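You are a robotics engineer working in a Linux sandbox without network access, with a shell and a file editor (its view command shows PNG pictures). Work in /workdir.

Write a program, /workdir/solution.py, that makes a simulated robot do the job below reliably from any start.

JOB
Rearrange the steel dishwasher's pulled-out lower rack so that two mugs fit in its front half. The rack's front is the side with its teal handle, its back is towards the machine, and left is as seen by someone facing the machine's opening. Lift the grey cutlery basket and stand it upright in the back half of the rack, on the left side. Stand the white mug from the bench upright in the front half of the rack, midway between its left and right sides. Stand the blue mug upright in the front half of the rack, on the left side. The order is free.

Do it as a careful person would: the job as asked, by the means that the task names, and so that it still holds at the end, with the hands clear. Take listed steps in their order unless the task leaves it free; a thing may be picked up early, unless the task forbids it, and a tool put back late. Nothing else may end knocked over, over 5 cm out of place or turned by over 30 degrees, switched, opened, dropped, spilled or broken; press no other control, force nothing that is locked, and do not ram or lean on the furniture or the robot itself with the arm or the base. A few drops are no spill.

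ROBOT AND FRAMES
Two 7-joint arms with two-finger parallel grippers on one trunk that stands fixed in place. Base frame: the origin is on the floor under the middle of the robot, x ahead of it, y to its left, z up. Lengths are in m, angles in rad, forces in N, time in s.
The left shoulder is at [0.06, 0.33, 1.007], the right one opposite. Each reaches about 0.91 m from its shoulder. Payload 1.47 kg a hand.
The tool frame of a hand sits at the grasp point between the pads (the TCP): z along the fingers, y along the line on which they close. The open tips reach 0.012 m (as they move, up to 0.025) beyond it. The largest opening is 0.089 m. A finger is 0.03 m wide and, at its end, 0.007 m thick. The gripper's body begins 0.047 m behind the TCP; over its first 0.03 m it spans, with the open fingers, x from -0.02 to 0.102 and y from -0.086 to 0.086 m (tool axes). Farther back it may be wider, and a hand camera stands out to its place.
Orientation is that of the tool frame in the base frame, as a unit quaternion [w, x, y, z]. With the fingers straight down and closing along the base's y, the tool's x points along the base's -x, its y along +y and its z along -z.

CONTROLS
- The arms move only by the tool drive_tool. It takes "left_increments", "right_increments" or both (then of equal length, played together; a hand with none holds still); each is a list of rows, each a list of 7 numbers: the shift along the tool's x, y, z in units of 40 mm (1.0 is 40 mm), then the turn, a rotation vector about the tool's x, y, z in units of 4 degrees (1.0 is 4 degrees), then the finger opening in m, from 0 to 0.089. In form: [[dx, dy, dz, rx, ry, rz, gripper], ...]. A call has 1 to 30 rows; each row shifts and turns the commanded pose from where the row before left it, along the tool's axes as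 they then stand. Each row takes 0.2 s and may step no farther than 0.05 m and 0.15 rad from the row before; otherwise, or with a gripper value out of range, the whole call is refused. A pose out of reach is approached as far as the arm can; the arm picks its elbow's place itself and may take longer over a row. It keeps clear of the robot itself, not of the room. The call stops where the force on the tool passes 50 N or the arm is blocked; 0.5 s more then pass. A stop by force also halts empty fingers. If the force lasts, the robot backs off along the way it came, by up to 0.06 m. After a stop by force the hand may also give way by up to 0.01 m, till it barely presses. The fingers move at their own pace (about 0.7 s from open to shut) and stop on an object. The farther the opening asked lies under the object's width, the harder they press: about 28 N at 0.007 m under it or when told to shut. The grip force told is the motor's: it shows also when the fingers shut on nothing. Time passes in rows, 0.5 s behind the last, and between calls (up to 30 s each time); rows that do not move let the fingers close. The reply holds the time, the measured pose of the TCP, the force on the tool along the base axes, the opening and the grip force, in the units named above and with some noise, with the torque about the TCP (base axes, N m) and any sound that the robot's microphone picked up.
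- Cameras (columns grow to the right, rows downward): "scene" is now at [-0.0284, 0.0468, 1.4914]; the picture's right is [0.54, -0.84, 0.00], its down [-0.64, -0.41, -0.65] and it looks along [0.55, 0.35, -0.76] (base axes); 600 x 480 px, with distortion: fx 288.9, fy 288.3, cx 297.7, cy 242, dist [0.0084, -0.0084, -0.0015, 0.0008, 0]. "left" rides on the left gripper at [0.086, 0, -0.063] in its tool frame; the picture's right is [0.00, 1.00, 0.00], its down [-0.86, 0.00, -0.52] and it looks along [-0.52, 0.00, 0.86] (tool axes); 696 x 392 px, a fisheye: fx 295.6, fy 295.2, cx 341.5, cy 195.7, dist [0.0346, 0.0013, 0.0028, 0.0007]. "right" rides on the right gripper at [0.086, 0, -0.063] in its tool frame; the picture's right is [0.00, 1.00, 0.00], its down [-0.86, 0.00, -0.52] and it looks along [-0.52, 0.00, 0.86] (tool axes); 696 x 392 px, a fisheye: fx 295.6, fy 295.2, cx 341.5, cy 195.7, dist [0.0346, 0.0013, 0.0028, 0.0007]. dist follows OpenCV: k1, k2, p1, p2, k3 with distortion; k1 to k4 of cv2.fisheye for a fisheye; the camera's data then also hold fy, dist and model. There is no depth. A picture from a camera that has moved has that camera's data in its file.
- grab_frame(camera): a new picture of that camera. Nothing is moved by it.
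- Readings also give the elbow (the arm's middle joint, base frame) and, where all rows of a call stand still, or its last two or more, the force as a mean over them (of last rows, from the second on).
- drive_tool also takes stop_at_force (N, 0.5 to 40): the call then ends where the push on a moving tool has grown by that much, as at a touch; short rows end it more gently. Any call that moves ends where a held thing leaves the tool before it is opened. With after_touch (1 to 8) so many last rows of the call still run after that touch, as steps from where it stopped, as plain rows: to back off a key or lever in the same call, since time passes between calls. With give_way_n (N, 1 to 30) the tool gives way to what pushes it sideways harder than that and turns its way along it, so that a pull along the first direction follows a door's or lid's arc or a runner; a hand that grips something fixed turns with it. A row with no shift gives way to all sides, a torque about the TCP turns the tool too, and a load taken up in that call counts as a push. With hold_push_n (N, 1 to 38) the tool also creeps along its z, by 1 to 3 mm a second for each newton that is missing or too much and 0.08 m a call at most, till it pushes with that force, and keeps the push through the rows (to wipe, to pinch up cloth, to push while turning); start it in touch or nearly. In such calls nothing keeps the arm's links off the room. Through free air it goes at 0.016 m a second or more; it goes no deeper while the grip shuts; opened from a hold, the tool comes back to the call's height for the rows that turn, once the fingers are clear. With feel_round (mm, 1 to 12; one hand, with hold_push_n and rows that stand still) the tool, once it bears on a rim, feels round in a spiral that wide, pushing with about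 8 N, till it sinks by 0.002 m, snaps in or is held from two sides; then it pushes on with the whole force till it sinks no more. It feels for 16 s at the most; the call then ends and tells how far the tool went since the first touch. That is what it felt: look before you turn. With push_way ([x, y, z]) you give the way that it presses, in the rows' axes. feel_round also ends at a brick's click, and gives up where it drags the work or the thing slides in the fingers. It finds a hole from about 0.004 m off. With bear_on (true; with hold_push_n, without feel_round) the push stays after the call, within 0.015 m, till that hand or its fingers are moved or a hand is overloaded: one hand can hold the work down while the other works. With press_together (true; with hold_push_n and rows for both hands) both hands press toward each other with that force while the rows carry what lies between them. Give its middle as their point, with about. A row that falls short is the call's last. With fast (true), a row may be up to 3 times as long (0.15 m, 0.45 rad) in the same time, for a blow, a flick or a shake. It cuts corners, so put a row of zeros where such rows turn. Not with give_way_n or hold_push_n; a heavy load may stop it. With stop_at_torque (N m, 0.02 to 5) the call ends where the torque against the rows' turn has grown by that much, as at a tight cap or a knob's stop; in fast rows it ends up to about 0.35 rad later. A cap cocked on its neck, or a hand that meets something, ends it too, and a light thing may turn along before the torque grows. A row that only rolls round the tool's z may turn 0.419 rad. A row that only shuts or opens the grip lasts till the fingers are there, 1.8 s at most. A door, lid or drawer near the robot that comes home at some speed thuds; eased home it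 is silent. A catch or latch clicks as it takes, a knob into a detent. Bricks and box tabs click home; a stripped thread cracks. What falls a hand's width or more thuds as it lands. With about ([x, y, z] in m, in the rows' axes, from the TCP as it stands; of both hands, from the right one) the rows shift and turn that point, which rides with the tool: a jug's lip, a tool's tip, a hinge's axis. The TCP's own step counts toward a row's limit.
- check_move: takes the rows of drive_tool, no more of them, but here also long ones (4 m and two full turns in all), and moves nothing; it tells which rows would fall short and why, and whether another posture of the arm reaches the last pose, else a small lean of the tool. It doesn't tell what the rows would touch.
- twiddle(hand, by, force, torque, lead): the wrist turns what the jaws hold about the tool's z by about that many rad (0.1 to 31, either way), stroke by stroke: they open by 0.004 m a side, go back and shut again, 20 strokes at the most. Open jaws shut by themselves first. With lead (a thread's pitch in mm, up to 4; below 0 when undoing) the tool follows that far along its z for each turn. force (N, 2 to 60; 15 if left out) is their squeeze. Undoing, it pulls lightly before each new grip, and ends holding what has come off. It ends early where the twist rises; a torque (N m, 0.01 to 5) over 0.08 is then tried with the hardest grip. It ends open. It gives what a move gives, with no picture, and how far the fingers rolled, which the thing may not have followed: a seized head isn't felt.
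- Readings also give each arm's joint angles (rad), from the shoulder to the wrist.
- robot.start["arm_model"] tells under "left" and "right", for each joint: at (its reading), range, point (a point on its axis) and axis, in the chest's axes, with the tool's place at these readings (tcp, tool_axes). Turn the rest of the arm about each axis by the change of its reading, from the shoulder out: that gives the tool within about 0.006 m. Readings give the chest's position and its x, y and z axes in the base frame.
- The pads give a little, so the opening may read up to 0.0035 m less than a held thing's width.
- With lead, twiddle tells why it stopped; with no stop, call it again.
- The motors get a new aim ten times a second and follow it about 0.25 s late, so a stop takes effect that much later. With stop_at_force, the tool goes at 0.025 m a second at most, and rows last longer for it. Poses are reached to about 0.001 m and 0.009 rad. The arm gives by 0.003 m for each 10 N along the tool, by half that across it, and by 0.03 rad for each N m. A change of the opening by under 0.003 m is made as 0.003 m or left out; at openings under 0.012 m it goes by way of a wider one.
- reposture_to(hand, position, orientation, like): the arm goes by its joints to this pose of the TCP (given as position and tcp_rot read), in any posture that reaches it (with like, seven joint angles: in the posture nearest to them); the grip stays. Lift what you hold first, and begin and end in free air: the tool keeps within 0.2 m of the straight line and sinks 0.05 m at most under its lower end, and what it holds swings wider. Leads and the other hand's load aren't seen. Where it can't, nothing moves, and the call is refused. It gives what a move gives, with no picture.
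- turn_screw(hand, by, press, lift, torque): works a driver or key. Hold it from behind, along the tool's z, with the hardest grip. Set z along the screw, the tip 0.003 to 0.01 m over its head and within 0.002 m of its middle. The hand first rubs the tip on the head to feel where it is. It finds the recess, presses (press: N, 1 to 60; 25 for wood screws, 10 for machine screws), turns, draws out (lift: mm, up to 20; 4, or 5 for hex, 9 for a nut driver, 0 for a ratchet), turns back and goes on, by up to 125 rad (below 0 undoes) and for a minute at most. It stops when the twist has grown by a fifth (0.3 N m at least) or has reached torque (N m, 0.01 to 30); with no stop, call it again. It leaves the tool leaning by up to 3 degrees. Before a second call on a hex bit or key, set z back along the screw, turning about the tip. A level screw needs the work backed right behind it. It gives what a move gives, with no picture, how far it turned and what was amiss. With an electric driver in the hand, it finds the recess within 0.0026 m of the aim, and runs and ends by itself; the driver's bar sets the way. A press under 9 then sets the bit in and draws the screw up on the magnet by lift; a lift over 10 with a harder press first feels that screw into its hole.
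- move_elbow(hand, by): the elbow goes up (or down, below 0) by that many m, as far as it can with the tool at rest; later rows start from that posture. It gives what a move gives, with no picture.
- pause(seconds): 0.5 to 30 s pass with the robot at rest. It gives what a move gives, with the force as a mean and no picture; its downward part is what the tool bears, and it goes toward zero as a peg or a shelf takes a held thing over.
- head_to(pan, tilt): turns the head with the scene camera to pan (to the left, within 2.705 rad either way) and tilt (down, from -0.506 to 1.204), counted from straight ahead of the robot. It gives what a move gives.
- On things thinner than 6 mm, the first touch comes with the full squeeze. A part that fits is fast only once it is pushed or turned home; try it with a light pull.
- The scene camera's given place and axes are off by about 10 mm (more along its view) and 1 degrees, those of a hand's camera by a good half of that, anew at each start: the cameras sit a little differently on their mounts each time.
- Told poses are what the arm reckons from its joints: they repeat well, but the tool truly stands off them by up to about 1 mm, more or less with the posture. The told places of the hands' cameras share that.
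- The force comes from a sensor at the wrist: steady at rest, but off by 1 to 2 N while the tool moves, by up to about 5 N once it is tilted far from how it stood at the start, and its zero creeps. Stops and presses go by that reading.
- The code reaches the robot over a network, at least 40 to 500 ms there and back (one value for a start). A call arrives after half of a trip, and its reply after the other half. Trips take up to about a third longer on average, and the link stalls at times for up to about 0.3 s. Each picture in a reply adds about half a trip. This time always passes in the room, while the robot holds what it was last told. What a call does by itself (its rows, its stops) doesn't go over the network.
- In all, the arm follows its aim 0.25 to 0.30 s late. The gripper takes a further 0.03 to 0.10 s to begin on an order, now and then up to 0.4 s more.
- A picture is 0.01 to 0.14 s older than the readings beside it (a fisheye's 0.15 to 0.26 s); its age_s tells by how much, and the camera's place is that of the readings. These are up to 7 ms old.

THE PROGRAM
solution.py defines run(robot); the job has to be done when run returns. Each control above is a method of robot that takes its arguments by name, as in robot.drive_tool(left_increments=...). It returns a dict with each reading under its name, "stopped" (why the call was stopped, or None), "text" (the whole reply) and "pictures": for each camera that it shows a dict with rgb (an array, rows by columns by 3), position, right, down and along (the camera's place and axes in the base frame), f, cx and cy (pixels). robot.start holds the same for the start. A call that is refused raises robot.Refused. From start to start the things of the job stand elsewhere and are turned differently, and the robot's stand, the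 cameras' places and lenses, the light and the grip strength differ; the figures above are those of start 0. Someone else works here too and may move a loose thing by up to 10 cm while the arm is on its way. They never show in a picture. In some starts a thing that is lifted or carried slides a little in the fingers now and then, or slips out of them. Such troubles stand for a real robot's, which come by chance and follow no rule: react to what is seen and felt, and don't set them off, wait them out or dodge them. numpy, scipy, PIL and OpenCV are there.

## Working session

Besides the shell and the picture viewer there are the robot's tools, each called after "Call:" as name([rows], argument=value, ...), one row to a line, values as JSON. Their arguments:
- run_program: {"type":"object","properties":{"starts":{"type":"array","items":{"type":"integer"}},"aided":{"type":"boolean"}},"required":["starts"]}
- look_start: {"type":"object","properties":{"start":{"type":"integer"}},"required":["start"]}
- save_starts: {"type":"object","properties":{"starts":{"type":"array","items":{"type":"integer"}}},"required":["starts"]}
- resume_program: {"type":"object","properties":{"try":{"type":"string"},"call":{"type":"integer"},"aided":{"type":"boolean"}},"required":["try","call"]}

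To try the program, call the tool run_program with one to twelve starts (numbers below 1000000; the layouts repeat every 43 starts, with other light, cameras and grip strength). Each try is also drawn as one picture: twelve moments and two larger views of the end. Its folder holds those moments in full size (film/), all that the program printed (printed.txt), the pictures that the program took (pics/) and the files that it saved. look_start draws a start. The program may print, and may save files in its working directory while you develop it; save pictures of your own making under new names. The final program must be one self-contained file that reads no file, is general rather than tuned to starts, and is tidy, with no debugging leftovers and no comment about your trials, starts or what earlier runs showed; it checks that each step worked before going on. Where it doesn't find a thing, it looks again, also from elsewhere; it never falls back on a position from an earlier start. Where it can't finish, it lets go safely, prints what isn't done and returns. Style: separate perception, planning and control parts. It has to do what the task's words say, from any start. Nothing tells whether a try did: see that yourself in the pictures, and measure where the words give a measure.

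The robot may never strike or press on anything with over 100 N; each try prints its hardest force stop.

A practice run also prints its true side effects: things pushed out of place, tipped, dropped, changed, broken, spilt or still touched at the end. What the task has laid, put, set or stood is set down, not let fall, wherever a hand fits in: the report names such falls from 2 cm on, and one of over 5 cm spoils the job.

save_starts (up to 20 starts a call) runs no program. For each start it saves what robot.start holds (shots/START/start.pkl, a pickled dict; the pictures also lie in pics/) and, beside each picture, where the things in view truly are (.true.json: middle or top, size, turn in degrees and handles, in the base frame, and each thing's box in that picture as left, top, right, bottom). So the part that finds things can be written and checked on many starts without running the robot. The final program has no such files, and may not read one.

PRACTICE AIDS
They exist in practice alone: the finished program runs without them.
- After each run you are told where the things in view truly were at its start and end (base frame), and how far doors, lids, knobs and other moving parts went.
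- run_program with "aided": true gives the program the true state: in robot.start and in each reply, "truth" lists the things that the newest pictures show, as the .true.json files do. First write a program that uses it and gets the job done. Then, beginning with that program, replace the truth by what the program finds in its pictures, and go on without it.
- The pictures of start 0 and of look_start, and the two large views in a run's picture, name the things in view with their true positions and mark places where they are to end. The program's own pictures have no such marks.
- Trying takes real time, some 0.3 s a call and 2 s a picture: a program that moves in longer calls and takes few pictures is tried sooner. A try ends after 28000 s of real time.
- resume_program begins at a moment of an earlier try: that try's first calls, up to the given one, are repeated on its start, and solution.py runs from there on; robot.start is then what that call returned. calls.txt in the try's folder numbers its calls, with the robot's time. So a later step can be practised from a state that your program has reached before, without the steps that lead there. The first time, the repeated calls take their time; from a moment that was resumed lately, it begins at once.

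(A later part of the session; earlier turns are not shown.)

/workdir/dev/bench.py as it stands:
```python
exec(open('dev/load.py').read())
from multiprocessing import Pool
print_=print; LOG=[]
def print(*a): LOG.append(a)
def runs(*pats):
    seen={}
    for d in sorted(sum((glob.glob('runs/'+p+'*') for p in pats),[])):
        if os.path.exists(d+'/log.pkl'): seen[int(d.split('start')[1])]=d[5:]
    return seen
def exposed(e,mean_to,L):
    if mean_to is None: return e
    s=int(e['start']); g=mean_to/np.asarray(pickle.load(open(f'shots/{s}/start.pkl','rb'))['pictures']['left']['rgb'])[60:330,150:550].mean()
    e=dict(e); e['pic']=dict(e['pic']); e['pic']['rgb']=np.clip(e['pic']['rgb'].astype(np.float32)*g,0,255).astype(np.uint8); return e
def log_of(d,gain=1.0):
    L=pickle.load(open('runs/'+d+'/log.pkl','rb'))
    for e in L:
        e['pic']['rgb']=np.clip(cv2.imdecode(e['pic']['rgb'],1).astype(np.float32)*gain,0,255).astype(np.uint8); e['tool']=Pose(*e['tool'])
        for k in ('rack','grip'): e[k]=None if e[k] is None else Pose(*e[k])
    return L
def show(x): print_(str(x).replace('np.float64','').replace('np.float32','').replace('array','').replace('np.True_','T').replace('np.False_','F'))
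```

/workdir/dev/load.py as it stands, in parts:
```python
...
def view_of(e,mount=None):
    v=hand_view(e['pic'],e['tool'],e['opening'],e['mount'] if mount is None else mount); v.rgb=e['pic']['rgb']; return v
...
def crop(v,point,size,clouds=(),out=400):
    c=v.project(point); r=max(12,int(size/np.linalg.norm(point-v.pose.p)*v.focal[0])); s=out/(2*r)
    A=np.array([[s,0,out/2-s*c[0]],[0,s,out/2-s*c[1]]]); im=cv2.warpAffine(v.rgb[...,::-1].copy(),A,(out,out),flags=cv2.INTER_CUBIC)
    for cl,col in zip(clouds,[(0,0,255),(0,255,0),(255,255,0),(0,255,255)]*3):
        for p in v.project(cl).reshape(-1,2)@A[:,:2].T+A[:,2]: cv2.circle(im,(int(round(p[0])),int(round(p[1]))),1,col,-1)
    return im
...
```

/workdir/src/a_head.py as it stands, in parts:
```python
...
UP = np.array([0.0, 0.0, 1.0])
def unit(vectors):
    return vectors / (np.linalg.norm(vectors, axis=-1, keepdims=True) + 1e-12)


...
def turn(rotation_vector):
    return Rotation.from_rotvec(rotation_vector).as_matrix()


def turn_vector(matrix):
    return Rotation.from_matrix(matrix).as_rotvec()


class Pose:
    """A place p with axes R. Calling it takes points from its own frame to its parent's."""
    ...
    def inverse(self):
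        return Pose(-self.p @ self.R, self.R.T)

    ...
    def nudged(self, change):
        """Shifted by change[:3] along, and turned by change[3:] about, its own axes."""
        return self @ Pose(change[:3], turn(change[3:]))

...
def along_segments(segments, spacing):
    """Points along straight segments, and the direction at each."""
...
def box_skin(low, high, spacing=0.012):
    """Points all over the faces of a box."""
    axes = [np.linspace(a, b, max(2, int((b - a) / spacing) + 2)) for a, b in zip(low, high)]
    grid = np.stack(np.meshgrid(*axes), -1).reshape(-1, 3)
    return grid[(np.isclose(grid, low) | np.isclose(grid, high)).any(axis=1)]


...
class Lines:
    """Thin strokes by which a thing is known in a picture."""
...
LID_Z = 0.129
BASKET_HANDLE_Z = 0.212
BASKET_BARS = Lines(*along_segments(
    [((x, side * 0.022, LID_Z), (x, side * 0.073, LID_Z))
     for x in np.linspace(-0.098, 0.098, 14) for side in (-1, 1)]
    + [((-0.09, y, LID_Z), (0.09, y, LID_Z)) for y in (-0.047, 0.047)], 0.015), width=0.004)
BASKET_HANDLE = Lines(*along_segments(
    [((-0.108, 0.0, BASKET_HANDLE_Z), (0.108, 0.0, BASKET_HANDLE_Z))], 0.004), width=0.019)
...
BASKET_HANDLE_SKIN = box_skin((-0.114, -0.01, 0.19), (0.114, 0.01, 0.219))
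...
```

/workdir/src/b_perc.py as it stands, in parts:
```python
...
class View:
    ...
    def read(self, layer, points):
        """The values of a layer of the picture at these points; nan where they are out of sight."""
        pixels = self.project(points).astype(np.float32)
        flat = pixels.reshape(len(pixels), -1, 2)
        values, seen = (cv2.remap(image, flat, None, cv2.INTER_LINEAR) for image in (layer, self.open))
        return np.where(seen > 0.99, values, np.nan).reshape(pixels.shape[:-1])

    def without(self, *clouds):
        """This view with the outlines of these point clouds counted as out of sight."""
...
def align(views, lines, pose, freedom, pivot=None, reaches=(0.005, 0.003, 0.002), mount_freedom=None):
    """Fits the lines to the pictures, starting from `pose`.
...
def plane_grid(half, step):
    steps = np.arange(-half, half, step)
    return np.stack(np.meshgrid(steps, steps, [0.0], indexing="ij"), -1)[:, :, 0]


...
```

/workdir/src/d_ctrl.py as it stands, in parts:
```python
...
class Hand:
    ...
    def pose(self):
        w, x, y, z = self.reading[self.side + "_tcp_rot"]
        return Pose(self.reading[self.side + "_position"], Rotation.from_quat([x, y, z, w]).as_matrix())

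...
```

View /workdir/v/a.png

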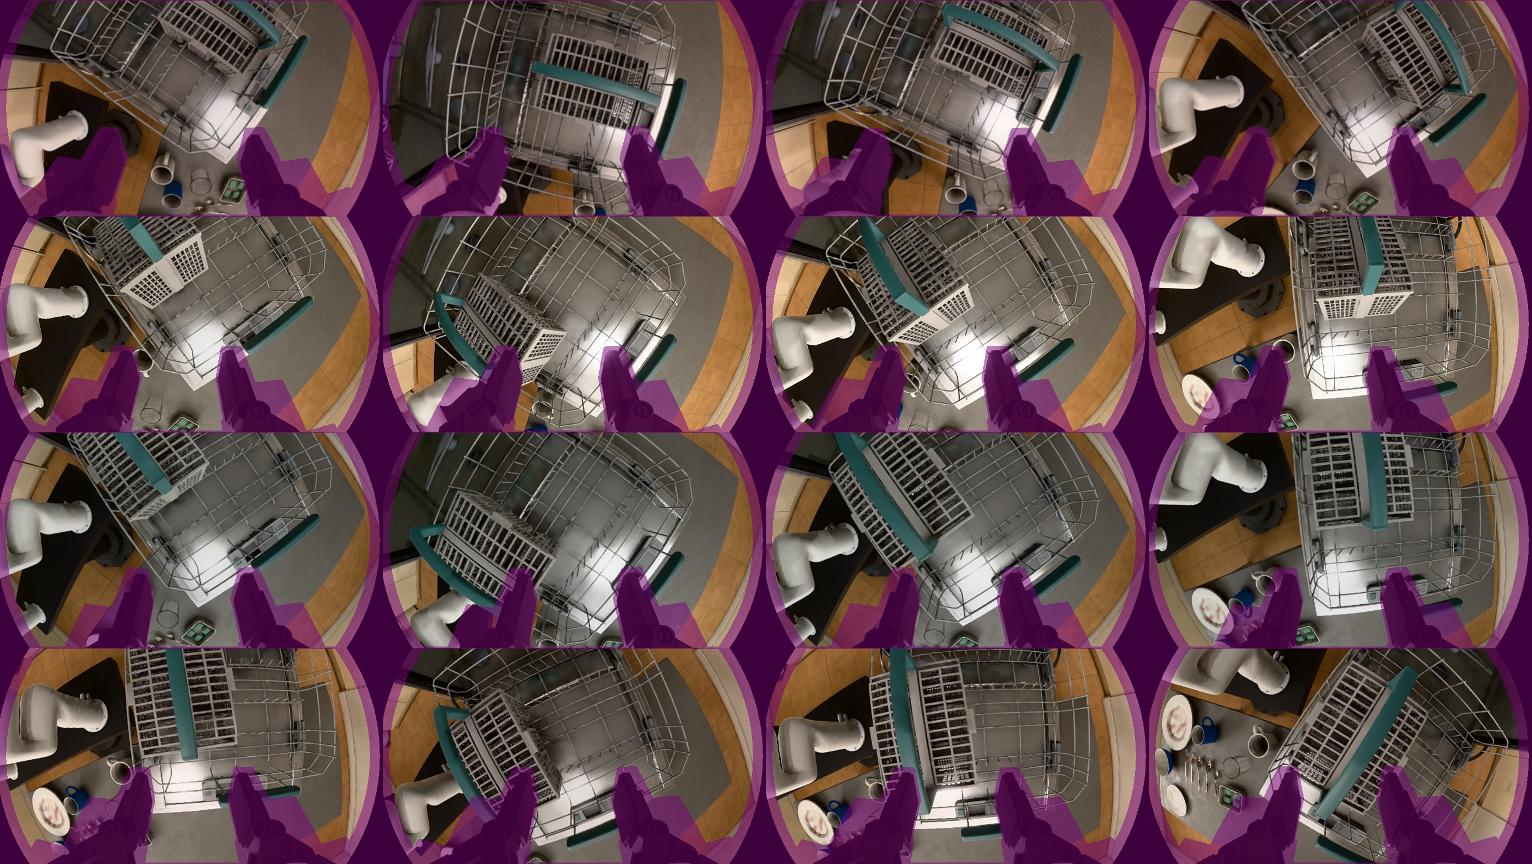

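```bash
cd /workdir && cat > dev/t37.py <<'E'
exec(open('dev/bench.py').read())
def true_basket(e):
    T={t['name']:t for t in e['truth']}
    if 'cutlery basket' not in T: return None
    t=T['cutlery basket']; c=np.array(t['centre']); yaw=np.radians(t['yaw']-90); s=1
    R=turn(yaw*UP)
    if t.get('tilt',0)>2:
        lids=[np.array(T[k]['centre']) for k in ('left basket lid','right basket lid') if k in T]
        s=np.sign((np.mean(lids,0)-c)@R[:,0]); R=R@turn([0,s*np.radians(t['tilt']),0])
    return Pose(c-0.1093*R[:,2],R)
if __name__=='__main__' and len(sys.argv)>1:
    ims=[]
    for s,tag,k in ((61,'after',1),(61,'after',2),(68,'after',1),(65,'before',2),(65,'before',3),(62,'after',1)):
        L=log_of(f'031_start{s}'); e=[e for e in L if e['tag'].startswith(tag)][k]; b=true_basket(e); v=view_of(e)
        posts=along_segments([((x,0,0.135),(x,0,0.212)) for x in (-0.111,0.111)],0.008)[0]
        ims.append(crop(v,b([0,0,0.17]),0.16,[b(posts),b(BASKET_HANDLE.points[::3])],out=500))
    cv2.imwrite('v/a.png',np.vstack([np.hstack(ims[:3]),np.hstack(ims[3:])]))
    show([t for t in e['truth'] if 'basket' in t['name']])
E
python3 dev/t37.py 1
```

```text
[{'name': 'cutlery basket', 'centre': [0.171, 0.654, 1.014], 'size': [0.164, 0.227, 0.219], 'yaw': 79.0, 'tilt': 0, 'foot_top_z': [0.905, 1.124], 'handles': [[0.171, 0.654, 1.117]]}, {'name': 'right basket lid', 'centre': [0.18, 0.702, 1.032], 'handles': [[0.188, 0.74, 1.032]], 'moves': 'turns', 'axis': [0.98, -0.2, 0.0], 'pivot': [0.173, 0.666, 1.032], 'now': -0.0, 'shut_open': [0.0, 86.0]}, {'name': 'left basket lid', 'centre': [0.161, 0.607, 1.032], 'handles': [[0.153, 0.569, 1.032]], 'moves': 'turns', 'axis': [-0.98, 0.2, 0.0], 'pivot': [0.168, 0.643, 1.032], 'now': -0.0, 'shut_open': [0.0, 86.0]}]
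```

View /workdir/v/a.png

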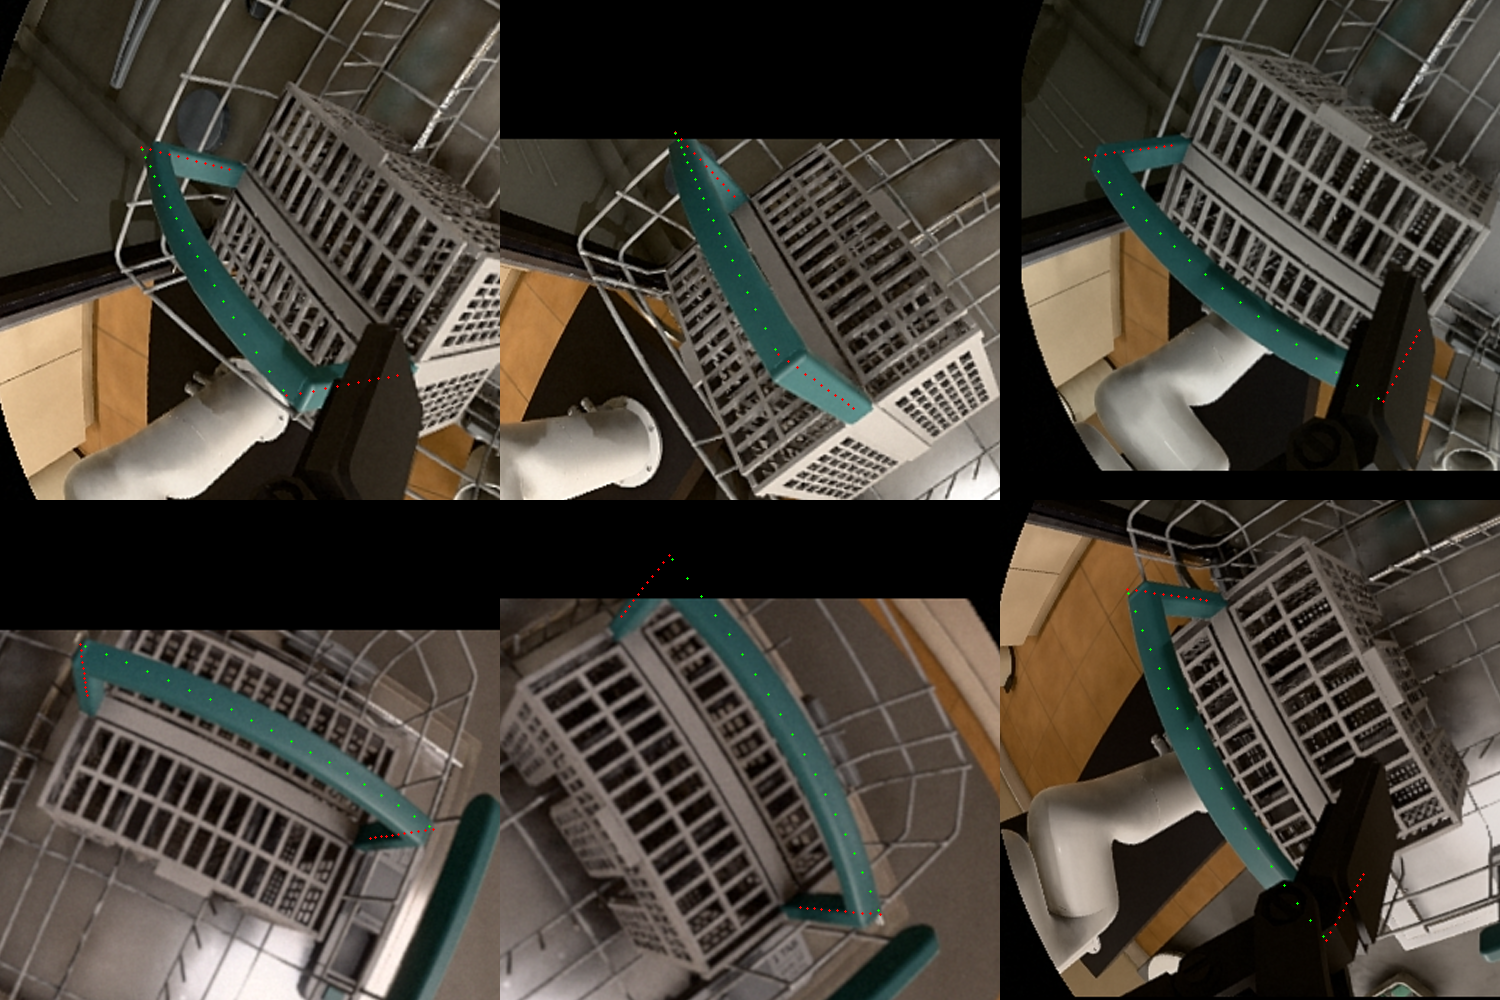

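```bash
cd /workdir && cat > dev/t38.py <<'E'
exec(open('dev/t37.py').read().split("if __name__")[0])
BASKET_POSTS = along_segments([((x, 0.0, LID_Z), (x, 0.0, 0.195)) for x in (-0.107, 0.107)], 0.006)[0]
RACK_HANDLE_SKIN = box_skin((0.25, -0.085, 0.16), (0.272, 0.085, 0.205))
def teal_bar(views, rack):
    grid = rack(np.moveaxis(np.mgrid[-0.27:0.24:0.005, -0.24:0.24:0.005, 0.15:0.35:0.005], 0, -1))
    teal = np.array([view.read(view.teal, grid) for view in views])
    bar = cloud = grid[((teal > 0.3).sum(axis=0) >= 2) & ~(teal < 0.3).any(axis=0)]
    for radius in (0.05, 0.035, 0.025, 0.02, 0.02, 0.02):
        if len(bar) < 150:
            return None
        middle = bar.mean(axis=0)
        along = np.linalg.svd(bar - middle, full_matrices=False)[2][0]
        bar = cloud[np.linalg.norm(np.cross(cloud - middle, along), axis=1) < radius]
    along *= np.sign(along @ rack.R[:, 0])
    across = unit(np.cross(UP, along))
    return Pose(middle, np.c_[along, across, np.cross(along, across)]), len(bar), len(cloud)

def fb(views, rack, t):
    views=[v.without(rack(RACK_HANDLE_SKIN)) for v in views]
    r=teal_bar(views,rack)
    if r is None: return None
    bar=r[0]
    poses=[bar.nudged([x,0,0,roll,0,0])@Pose(-BASKET_HANDLE_Z*UP) for x in np.arange(-0.08,0.08,0.002) for roll in np.arange(-0.32,0.33,0.08)]
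    pts=np.array([p(BASKET_POSTS) for p in poses])
    sc=sum(np.nan_to_num(np.minimum(v.read(v.teal,pts),0.5)-0.25).sum(axis=1) for v in views)
    rough=poses[sc.argmax()]
    return bar@Pose(-BASKET_HANDLE_Z*UP),rough,r[1:],sc.max(),views
def err(p,t):
    d=t.inverse()@p; h=d([0,0,0.2])-[0,0,0.2]
    return (1000*h).round(0), np.degrees(turn_vector(d.R)).round(0)
def sets():
    for d in sorted(glob.glob('runs/031*')):
        L=log_of(d[5:])
        for tag in ('before','after'):
            es=[e for e in L if e['tag'].startswith(tag)]
            t=[x for x in map(true_basket,es) if x][0]
            yield d[-2:]+tag[0],[view_of(e) for e in es],es[0]['rack'],t
if len(sys.argv)>1:
  for name,vs,rack,t in sets():
    for idx in ((1,2,3),(2,3)):
        t0=time.time(); r=fb([vs[i] for i in idx],rack,t)
        show((name,idx,None if r is None else (err(r[0],t),err(r[1],t),r[2],round(float(r[3]),1)),round(time.time()-t0,2)))
E
python3 dev/t38.py 1
```

```text
('61b', (1, 2, 3), ((([-4.,  0., -5.]), ([-0.,  0.,  0.])), (([ 2.,  0., -5.]), ([-0.,  0.,  0.])), (966, 1325), 18.0), 0.15)
('61b', (2, 3), ((([  1.,   6., -14.]), ([-0.,  3.,  2.])), (([  5.,   5., -14.]), ([-5.,  3.,  2.])), (1269, 3206), 10.3), 0.08)
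('61a', (1, 2, 3), ((([-20.,  -4., -13.]), ([ 1., -6.,  2.])), (([-16.,  -5., -12.]), ([-4., -6.,  1.])), (1160, 1923), 9.8), 0.11)
('61a', (2, 3), ((([ 79.,  -1., -24.]), ([-0., 59.,  0.])), (([55., -3., 16.]), ([-8., 59.,  5.])), (461, 784), 1.5), 0.08)
('62b', (1, 2, 3), ((([-5., -0., -5.]), ([-0.,  0.,  0.])), (([ 5., -0., -5.]), ([-0.,  0.,  0.])), (983, 1632), 16.2), 0.12)
('62b', (2, 3), ((([-72.,   2., -16.]), ([-0., -6., -6.])), (([ -7.,  -4., -10.]), ([ 4., -6., -6.])), (337, 1053), 11.8), 0.11)
('62a', (1, 2, 3), ((([-21.,   1.,  -3.]), ([-0., -3., -0.])), (([-1., -0., -2.]), ([-5., -3., -0.])), (679, 994), 10.2), 0.12)
('62a', (2, 3), ((([-31.,   1.,  -9.]), ([ -0., -10.,  -0.])), (([-19.,   1.,  -7.]), ([ -0., -10.,  -0.])), (821, 1439), 7.0), 0.1)
('63b', (1, 2, 3), ((([ 2., -2., -4.]), ([ 0.,  0., -1.])), (([ 2., -2., -4.]), ([ 0.,  0., -1.])), (1060, 1473), 18.0), 0.13)
('63b', (2, 3), ((([  4.,   5., -14.]), ([-0.,  4.,  2.])), (([  8.,   4., -14.]), ([-5.,  4.,  2.])), (1320, 3498), 10.5), 0.09)
('63a', (1, 2, 3), ((([ 1., -2., -9.]), ([ 0.,  4., -1.])), (([ 9., -2., -9.]), ([ 0.,  4., -1.])), (906, 1643), 14.0), 0.14)
('63a', (2, 3), ((([-43.,  -1., -11.]), ([  0., -20.,   1.])), (([-23.,  -1.,  -3.]), ([ -4., -20.,   0.])), (804, 1385), 7.0), 0.12)
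('65b', (1, 2, 3), ((([-6., -0., -4.]), ([-0.,  1.,  1.])), (([ 4., -0., -4.]), ([-0.,  1.,  1.])), (963, 1349), 17.0), 0.11)
('65b', (2, 3), ((([ 20.,   5., -13.]), ([-0.,  6.,  2.])), (([ 12.,   3., -12.]), ([-9.,  6.,  2.])), (1131, 2862), 8.9), 0.08)
('65a', (1, 2, 3), ((([  0.,  -1., -11.]), ([  0., -11.,   1.])), (([ -6.,   1., -12.]), ([  9., -11.,   2.])), (605, 1079), 7.1), 0.1)
('65a', (2, 3), ((([11., -1., -7.]), ([ 0., -8.,  1.])), (([-19.,  -2., -11.]), ([ 0., -8.,  1.])), (723, 1166), 6.0), 0.07)
('68b', (1, 2, 3), ((([ 3., -0., -5.]), ([-0.,  2.,  1.])), (([ 5.,  1., -5.]), ([5., 2., 0.])), (1016, 1477), 17.7), 0.13)
('68b', (2, 3), ((([  4.,   3., -11.]), ([-0.,  4.,  2.])), (([  6.,   4., -12.]), ([-0.,  4.,  2.])), (1335, 3631), 10.1), 0.11)
('68a', (1, 2, 3), ((([-59., -15., -37.]), ([  2., -25.,   8.])), (([-39., -14., -28.]), ([ -7., -25.,   6.])), (1123, 2977), 6.8), 0.15)
('68a', (2, 3), ((([62., -2., -7.]), ([ 0., 21., -1.])), (([19., -3., 10.]), ([-9., 21.,  1.])), (565, 834), 3.5), 0.12)
('69b', (1, 2, 3), ((([-1., -1., -5.]), ([ 0.,  1., -1.])), (([ 5., -0., -5.]), ([ 5.,  1., -1.])), (918, 1267), 16.8), 0.16)
('69b', (2, 3), ((([  3.,   4., -12.]), ([-0.,  3.,  1.])), (([  7.,   3., -12.]), ([-5.,  3.,  1.])), (1193, 3054), 10.5), 0.1)
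('69a', (1, 2, 3), ((([-49.,  -3., -16.]), ([  1., -22.,   3.])), (([-57.,  -8., -19.]), ([-17., -23.,  -0.])), (773, 1440), 5.7), 0.13)
('69a', (2, 3), ((([-16.,  -1.,  -8.]), ([  0., -18.,   0.])), (([-45.,  -1., -17.]), ([  0., -18.,   0.])), (650, 1054), 4.6), 0.1)
('70b', (1, 2, 3), ((([-27.,  -1.,  -3.]), ([ 0., -1.,  0.])), (([ 1., -1., -3.]), ([-5., -1.,  0.])), (696, 901), 11.2), 0.18)
('70b', (2, 3), ((([ -8.,   4., -11.]), ([-0.,  3.,  2.])), (([  6.,   3., -12.]), ([-9.,  2.,  2.])), (1059, 2521), 8.2), 0.13)
('70a', (1, 2, 3), ((([-38.,  -1.,  -6.]), ([  0., -13.,   1.])), (([-7., -0.,  1.]), ([  0., -13.,   1.])), (707, 1020), 2.1), 0.16)
('70a', (2, 3), ((([-32.,   0., -10.]), ([ -0., -18.,  -1.])), (([-37.,   1., -11.]), ([  4., -18.,   0.])), (726, 1144), 3.7), 0.1)
('71b', (1, 2, 3), ((([ 5., -3., -2.]), ([ 0.,  0., -1.])), (([ 3., -3., -2.]), ([ 0.,  0., -1.])), (1032, 1538), 17.8), 0.12)
('71b', (2, 3), ((([  4.,   3., -10.]), ([-0.,  4.,  2.])), (([ 10.,   2., -11.]), ([-5.,  4.,  2.])), (1305, 3580), 11.1), 0.09)
('71a', (1, 2, 3), ((([-29.,  -4., -14.]), ([  0., -15.,   3.])), (([-8., -5., -9.]), ([ -9., -15.,   2.])), (920, 2072), 6.9), 0.14)
('71a', (2, 3), ((([ 6., -2., -6.]), ([-0., -3., -1.])), (([-4., -3., -7.]), ([-5., -3., -1.])), (831, 1419), 7.8), 0.1)
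```

```bash
cd /workdir && cat > dev/t39.py <<'E'
exec(open('dev/t38.py').read().split("if len(sys.argv)")[0])
def bar_plane(view):
    """The normal of the plane through the camera in which a straight teal bar is seen, or None."""
    grid = plane_grid(0.3, 0.003) + view.pose.p - 0.2 * UP
    rays = unit(grid[view.read(view.teal, grid) > 0.3] - view.pose.p)
    if len(rays) < 100: return None
    pairs = np.random.default_rng(0).choice(rays, (2, 200))
    normals = unit(np.cross(*pairs))
    normal = normals[(abs(rays @ normals.T) < 0.05).sum(axis=0).argmax()]
    for _ in range(4):
        normal = np.linalg.svd(rays[abs(rays @ normal) < 0.075], full_matrices=False)[2][2]
    return normal
def teal_bar(views, rack):
    planes=[(n,n@v.pose.p) for v in views for n in [bar_plane(v)] if n is not None]
    if len(planes)<2: return None
    normals, offsets = map(np.array, zip(*planes))
    along=np.linalg.svd(normals)[2][2]
    along *= np.sign(along @ rack.R[:, 0])
    middle=np.linalg.lstsq(np.r_[normals,[rack.R[:,0]]],np.r_[offsets,rack.R[:,0]@rack.p],rcond=None)[0]
    across = unit(np.cross(UP, along))
    return Pose(middle, np.c_[along, across, np.cross(along, across)]), len(planes)
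def fb(views, rack, t):
    views=[v.without(rack(RACK_HANDLE_SKIN)) for v in views]
    r=teal_bar(views,rack)
    if r is None: return None
    bar=r[0]
    poses=[bar.nudged([x,0,0,roll,0,0])@Pose(-0.209*UP) for x in np.arange(-0.2,0.2,0.002) for roll in np.arange(-0.32,0.33,0.08)]
    pts=np.array([p(np.r_[BASKET_POSTS,BASKET_HANDLE.points[::3]-0.003*UP]) for p in poses])
    sc=sum(np.nan_to_num(np.minimum(v.read(v.teal,pts),0.5)-0.25).sum(axis=1) for v in views)
    rough=poses[sc.argmax()]
    return bar@Pose(-BASKET_HANDLE_Z*UP),rough,r[1:],sc.max(),views
if len(sys.argv)>1:
  for name,vs,rack,t in sets():
    for idx in ((1,2,3),(2,3),(0,1,2,3,4)):
        t0=time.time(); r=fb([vs[i] for i in idx],rack,t)
        show((name,idx,None if r is None else (err(r[1],t),r[2],round(float(r[3]),1)),round(time.time()-t0,2)))
E
python3 dev/t39.py 1
```

```text
('61b', (1, 2, 3), ((([ 2.,  1., -3.]), ([5., 1., 1.])), (3,), 32.1), 0.09)
('61b', (2, 3), ((([ 0., -1., -3.]), ([-5.,  1.,  0.])), (2,), 21.5), 0.08)
('61b', (0, 1, 2, 3, 4), ((([-56., -93., 207.]), ([-30.,  64.,  59.])), (5,), -12.5), 0.1)
('61a', (1, 2, 3), ((([11.,  5.,  6.]), ([-6.,  8., -4.])), (3,), 16.5), 0.08)
('61a', (2, 3), ((([22.,  4., 15.]), ([-1., 24., -4.])), (2,), 11.4), 0.08)
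('61a', (0, 1, 2, 3, 4), ((([9., 1., 1.]), ([-1.,  5., -2.])), (5,), 32.2), 0.1)
('62b', (1, 2, 3), ((([ 3.,  0., -5.]), ([ 0., -0.,  1.])), (3,), 26.6), 0.08)
('62b', (2, 3), ((([ 54.,  21., -31.]), ([17., 12.,  6.])), (2,), 9.7), 0.08)
('62b', (0, 1, 2, 3, 4), ((([11., -0., -3.]), ([-5.,  5.,  2.])), (5,), 44.8), 0.11)
('62a', (1, 2, 3), ((([-4., -0.,  6.]), ([-5., -6., -1.])), (3,), 22.6), 0.09)
('62a', (2, 3), ((([ 1., -0.,  3.]), ([-5., -0., -1.])), (2,), 15.8), 0.08)
('62a', (0, 1, 2, 3, 4), ((([-4., -0.,  6.]), ([-5., -6., -1.])), (5,), 33.8), 0.1)
('63b', (1, 2, 3), ((([ 2., -2., -0.]), ([-5.,  2.,  0.])), (3,), 32.2), 0.09)
('63b', (2, 3), ((([-4., -1., -1.]), ([-0., -2., -2.])), (2,), 21.5), 0.09)
('63b', (0, 1, 2, 3, 4), ((([-66., -85., 200.]), ([-28.,  64.,  56.])), (5,), -12.2), 0.1)
('63a', (1, 2, 3), ((([-4.,  1.,  3.]), ([-5., -3.,  2.])), (3,), 25.0), 0.09)
('63a', (2, 3), ((([-4., -0.,  8.]), ([-5., -6.,  1.])), (2,), 16.8), 0.08)
('63a', (0, 1, 2, 3, 4), ((([-0.,  0.,  2.]), ([-5., -3.,  1.])), (5,), 43.8), 0.1)
('65b', (1, 2, 3), ((([12., -1., -0.]), ([-0.,  5.,  1.])), (3,), 30.0), 0.1)
('65b', (2, 3), ((([13., -4.,  2.]), ([-5.,  7.,  3.])), (2,), 19.5), 0.08)
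('65b', (0, 1, 2, 3, 4), ((([12., -1.,  1.]), ([-0.,  7.,  1.])), (5,), 44.7), 0.11)
('65a', (1, 2, 3), ((([8., 0., 6.]), ([ 5.,  8., -1.])), (3,), 17.7), 0.1)
('65a', (2, 3), ((([-2., -1.,  2.]), ([-5., -2., -1.])), (2,), 14.6), 0.08)
('65a', (0, 1, 2, 3, 4), ((([10.,  1.,  7.]), ([ 5.,  9., -1.])), (5,), 37.1), 0.12)
('68b', (1, 2, 3), ((([ 3., -0., -2.]), ([5., 3., 1.])), (3,), 31.8), 0.16)
('68b', (2, 3), ((([ 1., -2.,  1.]), ([5., 2., 1.])), (2,), 21.4), 0.18)
('68b', (0, 1, 2, 3, 4), ((([ 0., -1.,  3.]), ([-0.,  2.,  2.])), (5,), 43.6), 0.13)
('68a', (1, 2, 3), ((([ 6., -0.,  5.]), ([-5.,  0., -3.])), (3,), 21.2), 0.18)
('68a', (2, 3), ((([11.,  0.,  9.]), ([ 0.,  7., -2.])), (2,), 13.1), 0.08)
('68a', (0, 1, 2, 3, 4), ((([ 2., -2.,  3.]), ([-5., -2., -0.])), (5,), 33.2), 0.11)
('69b', (1, 2, 3), ((([ 6.,  0., -3.]), ([5., 2., 1.])), (3,), 29.8), 0.09)
('69b', (2, 3), ((([-1., -3.,  0.]), ([-5.,  1., -0.])), (2,), 21.5), 0.08)
('69b', (0, 1, 2, 3, 4), ((([8., 0., 1.]), ([5., 2., 1.])), (5,), 42.4), 0.1)
('69a', (1, 2, 3), ((([0., 0., 0.]), ([-0., -1., -0.])), (3,), 14.4), 0.09)
('69a', (2, 3), ((([-1., -1.,  5.]), ([-5., -4., -1.])), (2,), 7.5), 0.08)
('69a', (0, 1, 2, 3, 4), ((([0., 1., 0.]), ([ 5., -1.,  0.])), (5,), 27.4), 0.1)
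('70b', (1, 2, 3), ((([ 6., -0., -4.]), ([-5.,  2.,  1.])), (3,), 22.9), 0.09)
('70b', (2, 3), ((([ 1., -2., -1.]), ([-5., -1., -0.])), (2,), 20.2), 0.08)
('70b', (0, 1, 2, 3, 4), ((([-63., -90., 204.]), ([-29.,  64.,  57.])), (5,), -12.2), 0.11)
('70a', (1, 2, 3), ((([-1.,  1.,  1.]), ([ 5., -2.,  0.])), (3,), 13.9), 0.11)
('70a', (2, 3), ((([-15.,  -0.,   4.]), ([-0., -6., -1.])), (2,), 8.7), 0.08)
('70a', (0, 1, 2, 3, 4), ((([-1.,  1.,  1.]), ([ 5., -2., -0.])), (5,), 22.7), 0.1)
('71b', (1, 2, 3), ((([ 3., -3., -0.]), ([-5.,  1.,  0.])), (3,), 31.8), 0.09)
('71b', (2, 3), ((([ 1., -4.,  2.]), ([-0., -0., -1.])), (2,), 21.5), 0.08)
('71b', (0, 1, 2, 3, 4), ((([ 0., -3.,  4.]), ([-5.,  1.,  1.])), (5,), 44.0), 0.13)
('71a', (1, 2, 3), ((([ 4., -2., -2.]), ([-5.,  2., -2.])), (3,), 25.3), 0.1)
('71a', (2, 3), ((([ 4., -2.,  5.]), ([-5.,  2., -2.])), (2,), 16.8), 0.08)
('71a', (0, 1, 2, 3, 4), ((([ 2., -2., -2.]), ([-5.,  1., -1.])), (5,), 43.0), 0.13)
```

```bash
cd /workdir && cat > dev/t40.py <<'E'
exec(open('dev/t39.py').read().split("if len(sys.argv)")[0])
ARCH = Lines(*along_segments([((-0.085,0,0.209),(0.085,0,0.209))]+[((x,0,0.133),(x,0,0.175)) for x in (-0.107,0.107)],0.007),width=0.016)
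def tealed(v):
    o=copy(v); o.shade=np.minimum(v.teal,0.5); return o
def refine(views,rough):
    top=rough@Pose(0.2*UP)
    f1=align([tealed(v) for v in views],ARCH,rough,(0.02,0.02,0.02,0.1,0.2,0.1),pivot=top,reaches=(0.02,0.012,0.008))
    g=f1.pose
    lids=[v.without(g(BASKET_HANDLE_SKIN)) for v in views]
    fits=[align(lids,BASKET_BARS,g.nudged([x,0,0,0,0,0]),(0.004,0.004,0.004,0.05,0.05,0.05),pivot=top,reaches=(0.006,0.004,0.003,0.002)) for x in (0,-0.005,0.005)]
    return f1,max(fits,key=lambda f:f.support),[round(f.support,2) for f in fits]
if len(sys.argv)>1:
  for name,vs,rack,t in sets():
    for idx in ((1,2,3),(2,3)):
        t0=time.time(); r=fb([vs[i] for i in idx],rack,t)
        f1,f2,s=refine(r[4],r[1])
        show((name,len(idx),err(r[1],t),err(f1.pose,t),err(f2.pose,t),s,round(f2.coverage,2),round(time.time()-t0,1)))
E
python3 dev/t40.py 1 | tr -d '()' | sed 's/  */ /g'
```

```text
Traceback (most recent call last):
  File "/workdir/dev/t40.py", line 1, in <module>
    exec(open('dev/t39.py').read().split("if len(sys.argv)")[0])
    ~~~~^^^^^^^^^^^^^^^^^^^^^^^^^^^^^^^^^^^^^^^^^^^^^^^^^^^^^^^^
  File "<string>", line 1
    exec(open('dev/t38.py').read().split("
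                                         ^
SyntaxError: unterminated string literal (detected at line 1)
```

```bash
cd /workdir && sed -i '1s/.*/exec(open("dev\/t39.py").read().rsplit("\\nif len(sys.argv)",1)[0])/' dev/t40.py && python3 dev/t40.py 1 | tr -d '()' | sed 's/  */ /g'
```

```text
'61b', 3, [ 2., 1., -3.], [5., 1., 1.], [-3., -0., 3.], [-1., -1., -0.], [-0., 1., -0.], [ 0., -0., 0.], [0.83, 0.83, 0.83], 0.65, 0.7
'61b', 2, [ 0., -1., -3.], [-5., 1., 0.], [-2., -0., 2.], [-3., -1., 0.], [-1., 1., -1.], [ 0., -0., 0.], [0.88, 0.9, 0.88], 0.52, 0.3
'61a', 3, [11., 5., 6.], [-6., 8., -4.], [ 4., -1., 2.], [ 1., 1., -0.], [ 1., -1., 1.], [ 0., -0., 0.], [0.79, 0.79, 0.79], 0.61, 0.4
'61a', 2, [22., 4., 15.], [-1., 24., -4.], [12., -0., 10.], [ 1., 9., -1.], [ 1., 2., -16.], [-2., 15., 1.], [0.4, 0.38, 0.42], 0.53, 0.4
'62b', 3, [ 3., 0., -5.], [ 0., -0., 1.], [ 3., -1., 3.], [3., 2., 1.], [ 4., 1., -1.], [-1., 1., 0.], [0.74, 0.74, 0.74], 0.65, 0.5
'62b', 2, [ 54., 21., -31.], [17., 12., 6.], [12., -5., 8.], [-21., 12., 10.], [12., -0., 2.], [-30., 14., 11.], [0.25, 0.22, 0.24], 0.67, 0.4
'62a', 3, [-4., -0., 6.], [-5., -6., -1.], [-2., 0., 7.], [-2., -2., -1.], [ 0., -0., -1.], [ 0., -1., -1.], [0.91, 0.91, 0.91], 0.56, 0.4
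'62a', 2, [ 1., -0., 3.], [-5., -0., -1.], [-6., -0., 9.], [-2., -3., -2.], [ 1., 0., -1.], [-0., -1., -1.], [0.95, 0.56, 0.91], 0.62, 0.3
'63b', 3, [ 2., -2., -0.], [-5., 2., 0.], [ 0., -2., 5.], [-1., -1., -0.], [ 1., 0., -2.], [-0., -0., -0.], [0.9, 0.9, 0.6], 0.63, 0.5
'63b', 2, [-4., -1., -1.], [-0., -2., -2.], [ 1., -1., 3.], [-3., 0., 0.], [ 1., 1., -2.], [-0., 0., 0.], [0.99, 0.99, 0.99], 0.53, 0.3
'63a', 3, [-4., 1., 3.], [-5., -3., 2.], [-3., 0., 6.], [ 1., -2., 1.], [ 0., -2., -1.], [ 0., -0., 1.], [0.88, 0.91, 0.9], 0.6, 0.4
'63a', 2, [-4., -0., 8.], [-5., -6., 1.], [-7., -0., 7.], [-0., -1., 0.], [ 1., 0., -2.], [-0., -0., 0.], [0.52, 0.9, 0.97], 0.62, 0.3
'65b', 3, [12., -1., -0.], [-0., 5., 1.], [ 8., -1., 4.], [2., 2., 0.], [ 0., 1., -2.], [-1., -1., -0.], [0.83, 0.82, 0.78], 0.66, 0.4
'65b', 2, [13., -4., 2.], [-5., 7., 3.], [ 3., -2., 4.], [-3., 2., 1.], [ 2., 1., -1.], [-1., 1., 0.], [0.75, 0.76, 0.75], 0.55, 0.3
'65a', 3, [8., 0., 6.], [ 5., 8., -1.], [23., 2., 5.], [14., 2., -1.], [15., 17., -3.], [-0., -0., 0.], [0.38, 0.66, 0.4], 0.57, 0.5
'65a', 2, [-2., -1., 2.], [-5., -2., -1.], [-18., -1., 6.], [-3., 1., 0.], [-15., -1., -3.], [ 0., -0., 0.], [0.61, 0.87, 0.94], 0.63, 0.4
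'68b', 3, [ 3., -0., -2.], [5., 3., 1.], [-1., -1., 2.], [-2., -1., 0.], [ 1., -1., -2.], [0., 0., 0.], [0.91, 0.91, 0.91], 0.66, 0.4
'68b', 2, [ 1., -2., 1.], [5., 2., 1.], [-1., -3., 6.], [-1., -1., 0.], [ 1., 0., -2.], [-0., 0., 0.], [0.91, 0.91, 0.54], 0.55, 0.4
'68a', 3, [ 6., -0., 5.], [-5., 0., -3.], [ 4., -1., 5.], [ 1., -1., -1.], [-0., -2., -1.], [-0., -1., -0.], [0.96, 0.97, 0.5], 0.53, 0.5
'68a', 2, [11., 0., 9.], [ 0., 7., -2.], [ 6., -2., 7.], [-3., 2., 0.], [ 0., -2., -2.], [-0., 0., -0.], [0.95, 0.93, 0.53], 0.55, 0.3
'69b', 3, [ 6., 0., -3.], [5., 2., 1.], [2., 0., 2.], [3., 2., 1.], [ 1., 0., -3.], [-0., -0., -0.], [0.88, 0.27, 0.88], 0.64, 0.5
'69b', 2, [-1., -3., 0.], [-5., 1., -0.], [ 2., -2., 4.], [-2., 1., 0.], [ 2., 1., -3.], [-0., 0., 0.], [0.9, 0.9, 0.9], 0.51, 0.3
'69a', 3, [0., 0., 0.], [-0., -1., -0.], [ 0., -1., 6.], [ 2., -3., -1.], [-0., -1., -2.], [-0., -0., 0.], [0.87, 0.86, 0.83], 0.6, 0.4
'69a', 2, [-1., -1., 5.], [-5., -4., -1.], [-70., -1., 4.], [-9., -3., -1.], [-75., -15., -1.], [-2., -0., 1.], [0.26, 0.54, 0.41], 0.57, 0.3
'70b', 3, [ 6., -0., -4.], [-5., 2., 1.], [1., 1., 1.], [3., 2., 2.], [ 1., 0., -3.], [-0., -0., 0.], [0.91, 0.84, 0.91], 0.64, 0.4
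'70b', 2, [ 1., -2., -1.], [-5., -1., -0.], [ 2., -1., 3.], [-5., -0., 1.], [ 1., 1., -3.], [-0., -0., -0.], [0.93, 0.93, 0.27], 0.51, 0.4
'70a', 3, [-1., 1., 1.], [ 5., -2., 0.], [4., 1., 2.], [1., 3., 0.], [ 1., -1., -2.], [-0., -0., -1.], [0.89, 0.56, 0.89], 0.66, 0.4
'70a', 2, [-15., -0., 4.], [-0., -6., -1.], [-4., -0., 7.], [-1., -1., -1.], [ 0., -0., -2.], [-0., -1., -1.], [0.9, 0.54, 0.9], 0.71, 0.3
'71b', 3, [ 3., -3., -0.], [-5., 1., 0.], [ 1., -3., 5.], [-2., -1., -1.], [ 3., -1., -0.], [-0., 0., 0.], [0.82, 0.82, 0.82], 0.63, 0.4
'71b', 2, [ 1., -4., 2.], [-0., -0., -1.], [ 3., -4., 7.], [-2., -0., -0.], [ 2., -1., -2.], [-0., -0., -0.], [0.92, 0.92, 0.7], 0.51, 0.3
'71a', 3, [ 4., -2., -2.], [-5., 2., -2.], [ 1., -1., 8.], [ 2., -3., -1.], [ 0., -3., -1.], [ 0., -0., -0.], [0.84, 0.83, 0.45], 0.57, 0.4
'71a', 2, [ 4., -2., 5.], [-5., 2., -2.], [-35., -2., 10.], [-8., 1., -0.], [-30., -11., -1.], [-0., -0., -0.], [0.44, 0.7, 0.75], 0.6, 0.4
```

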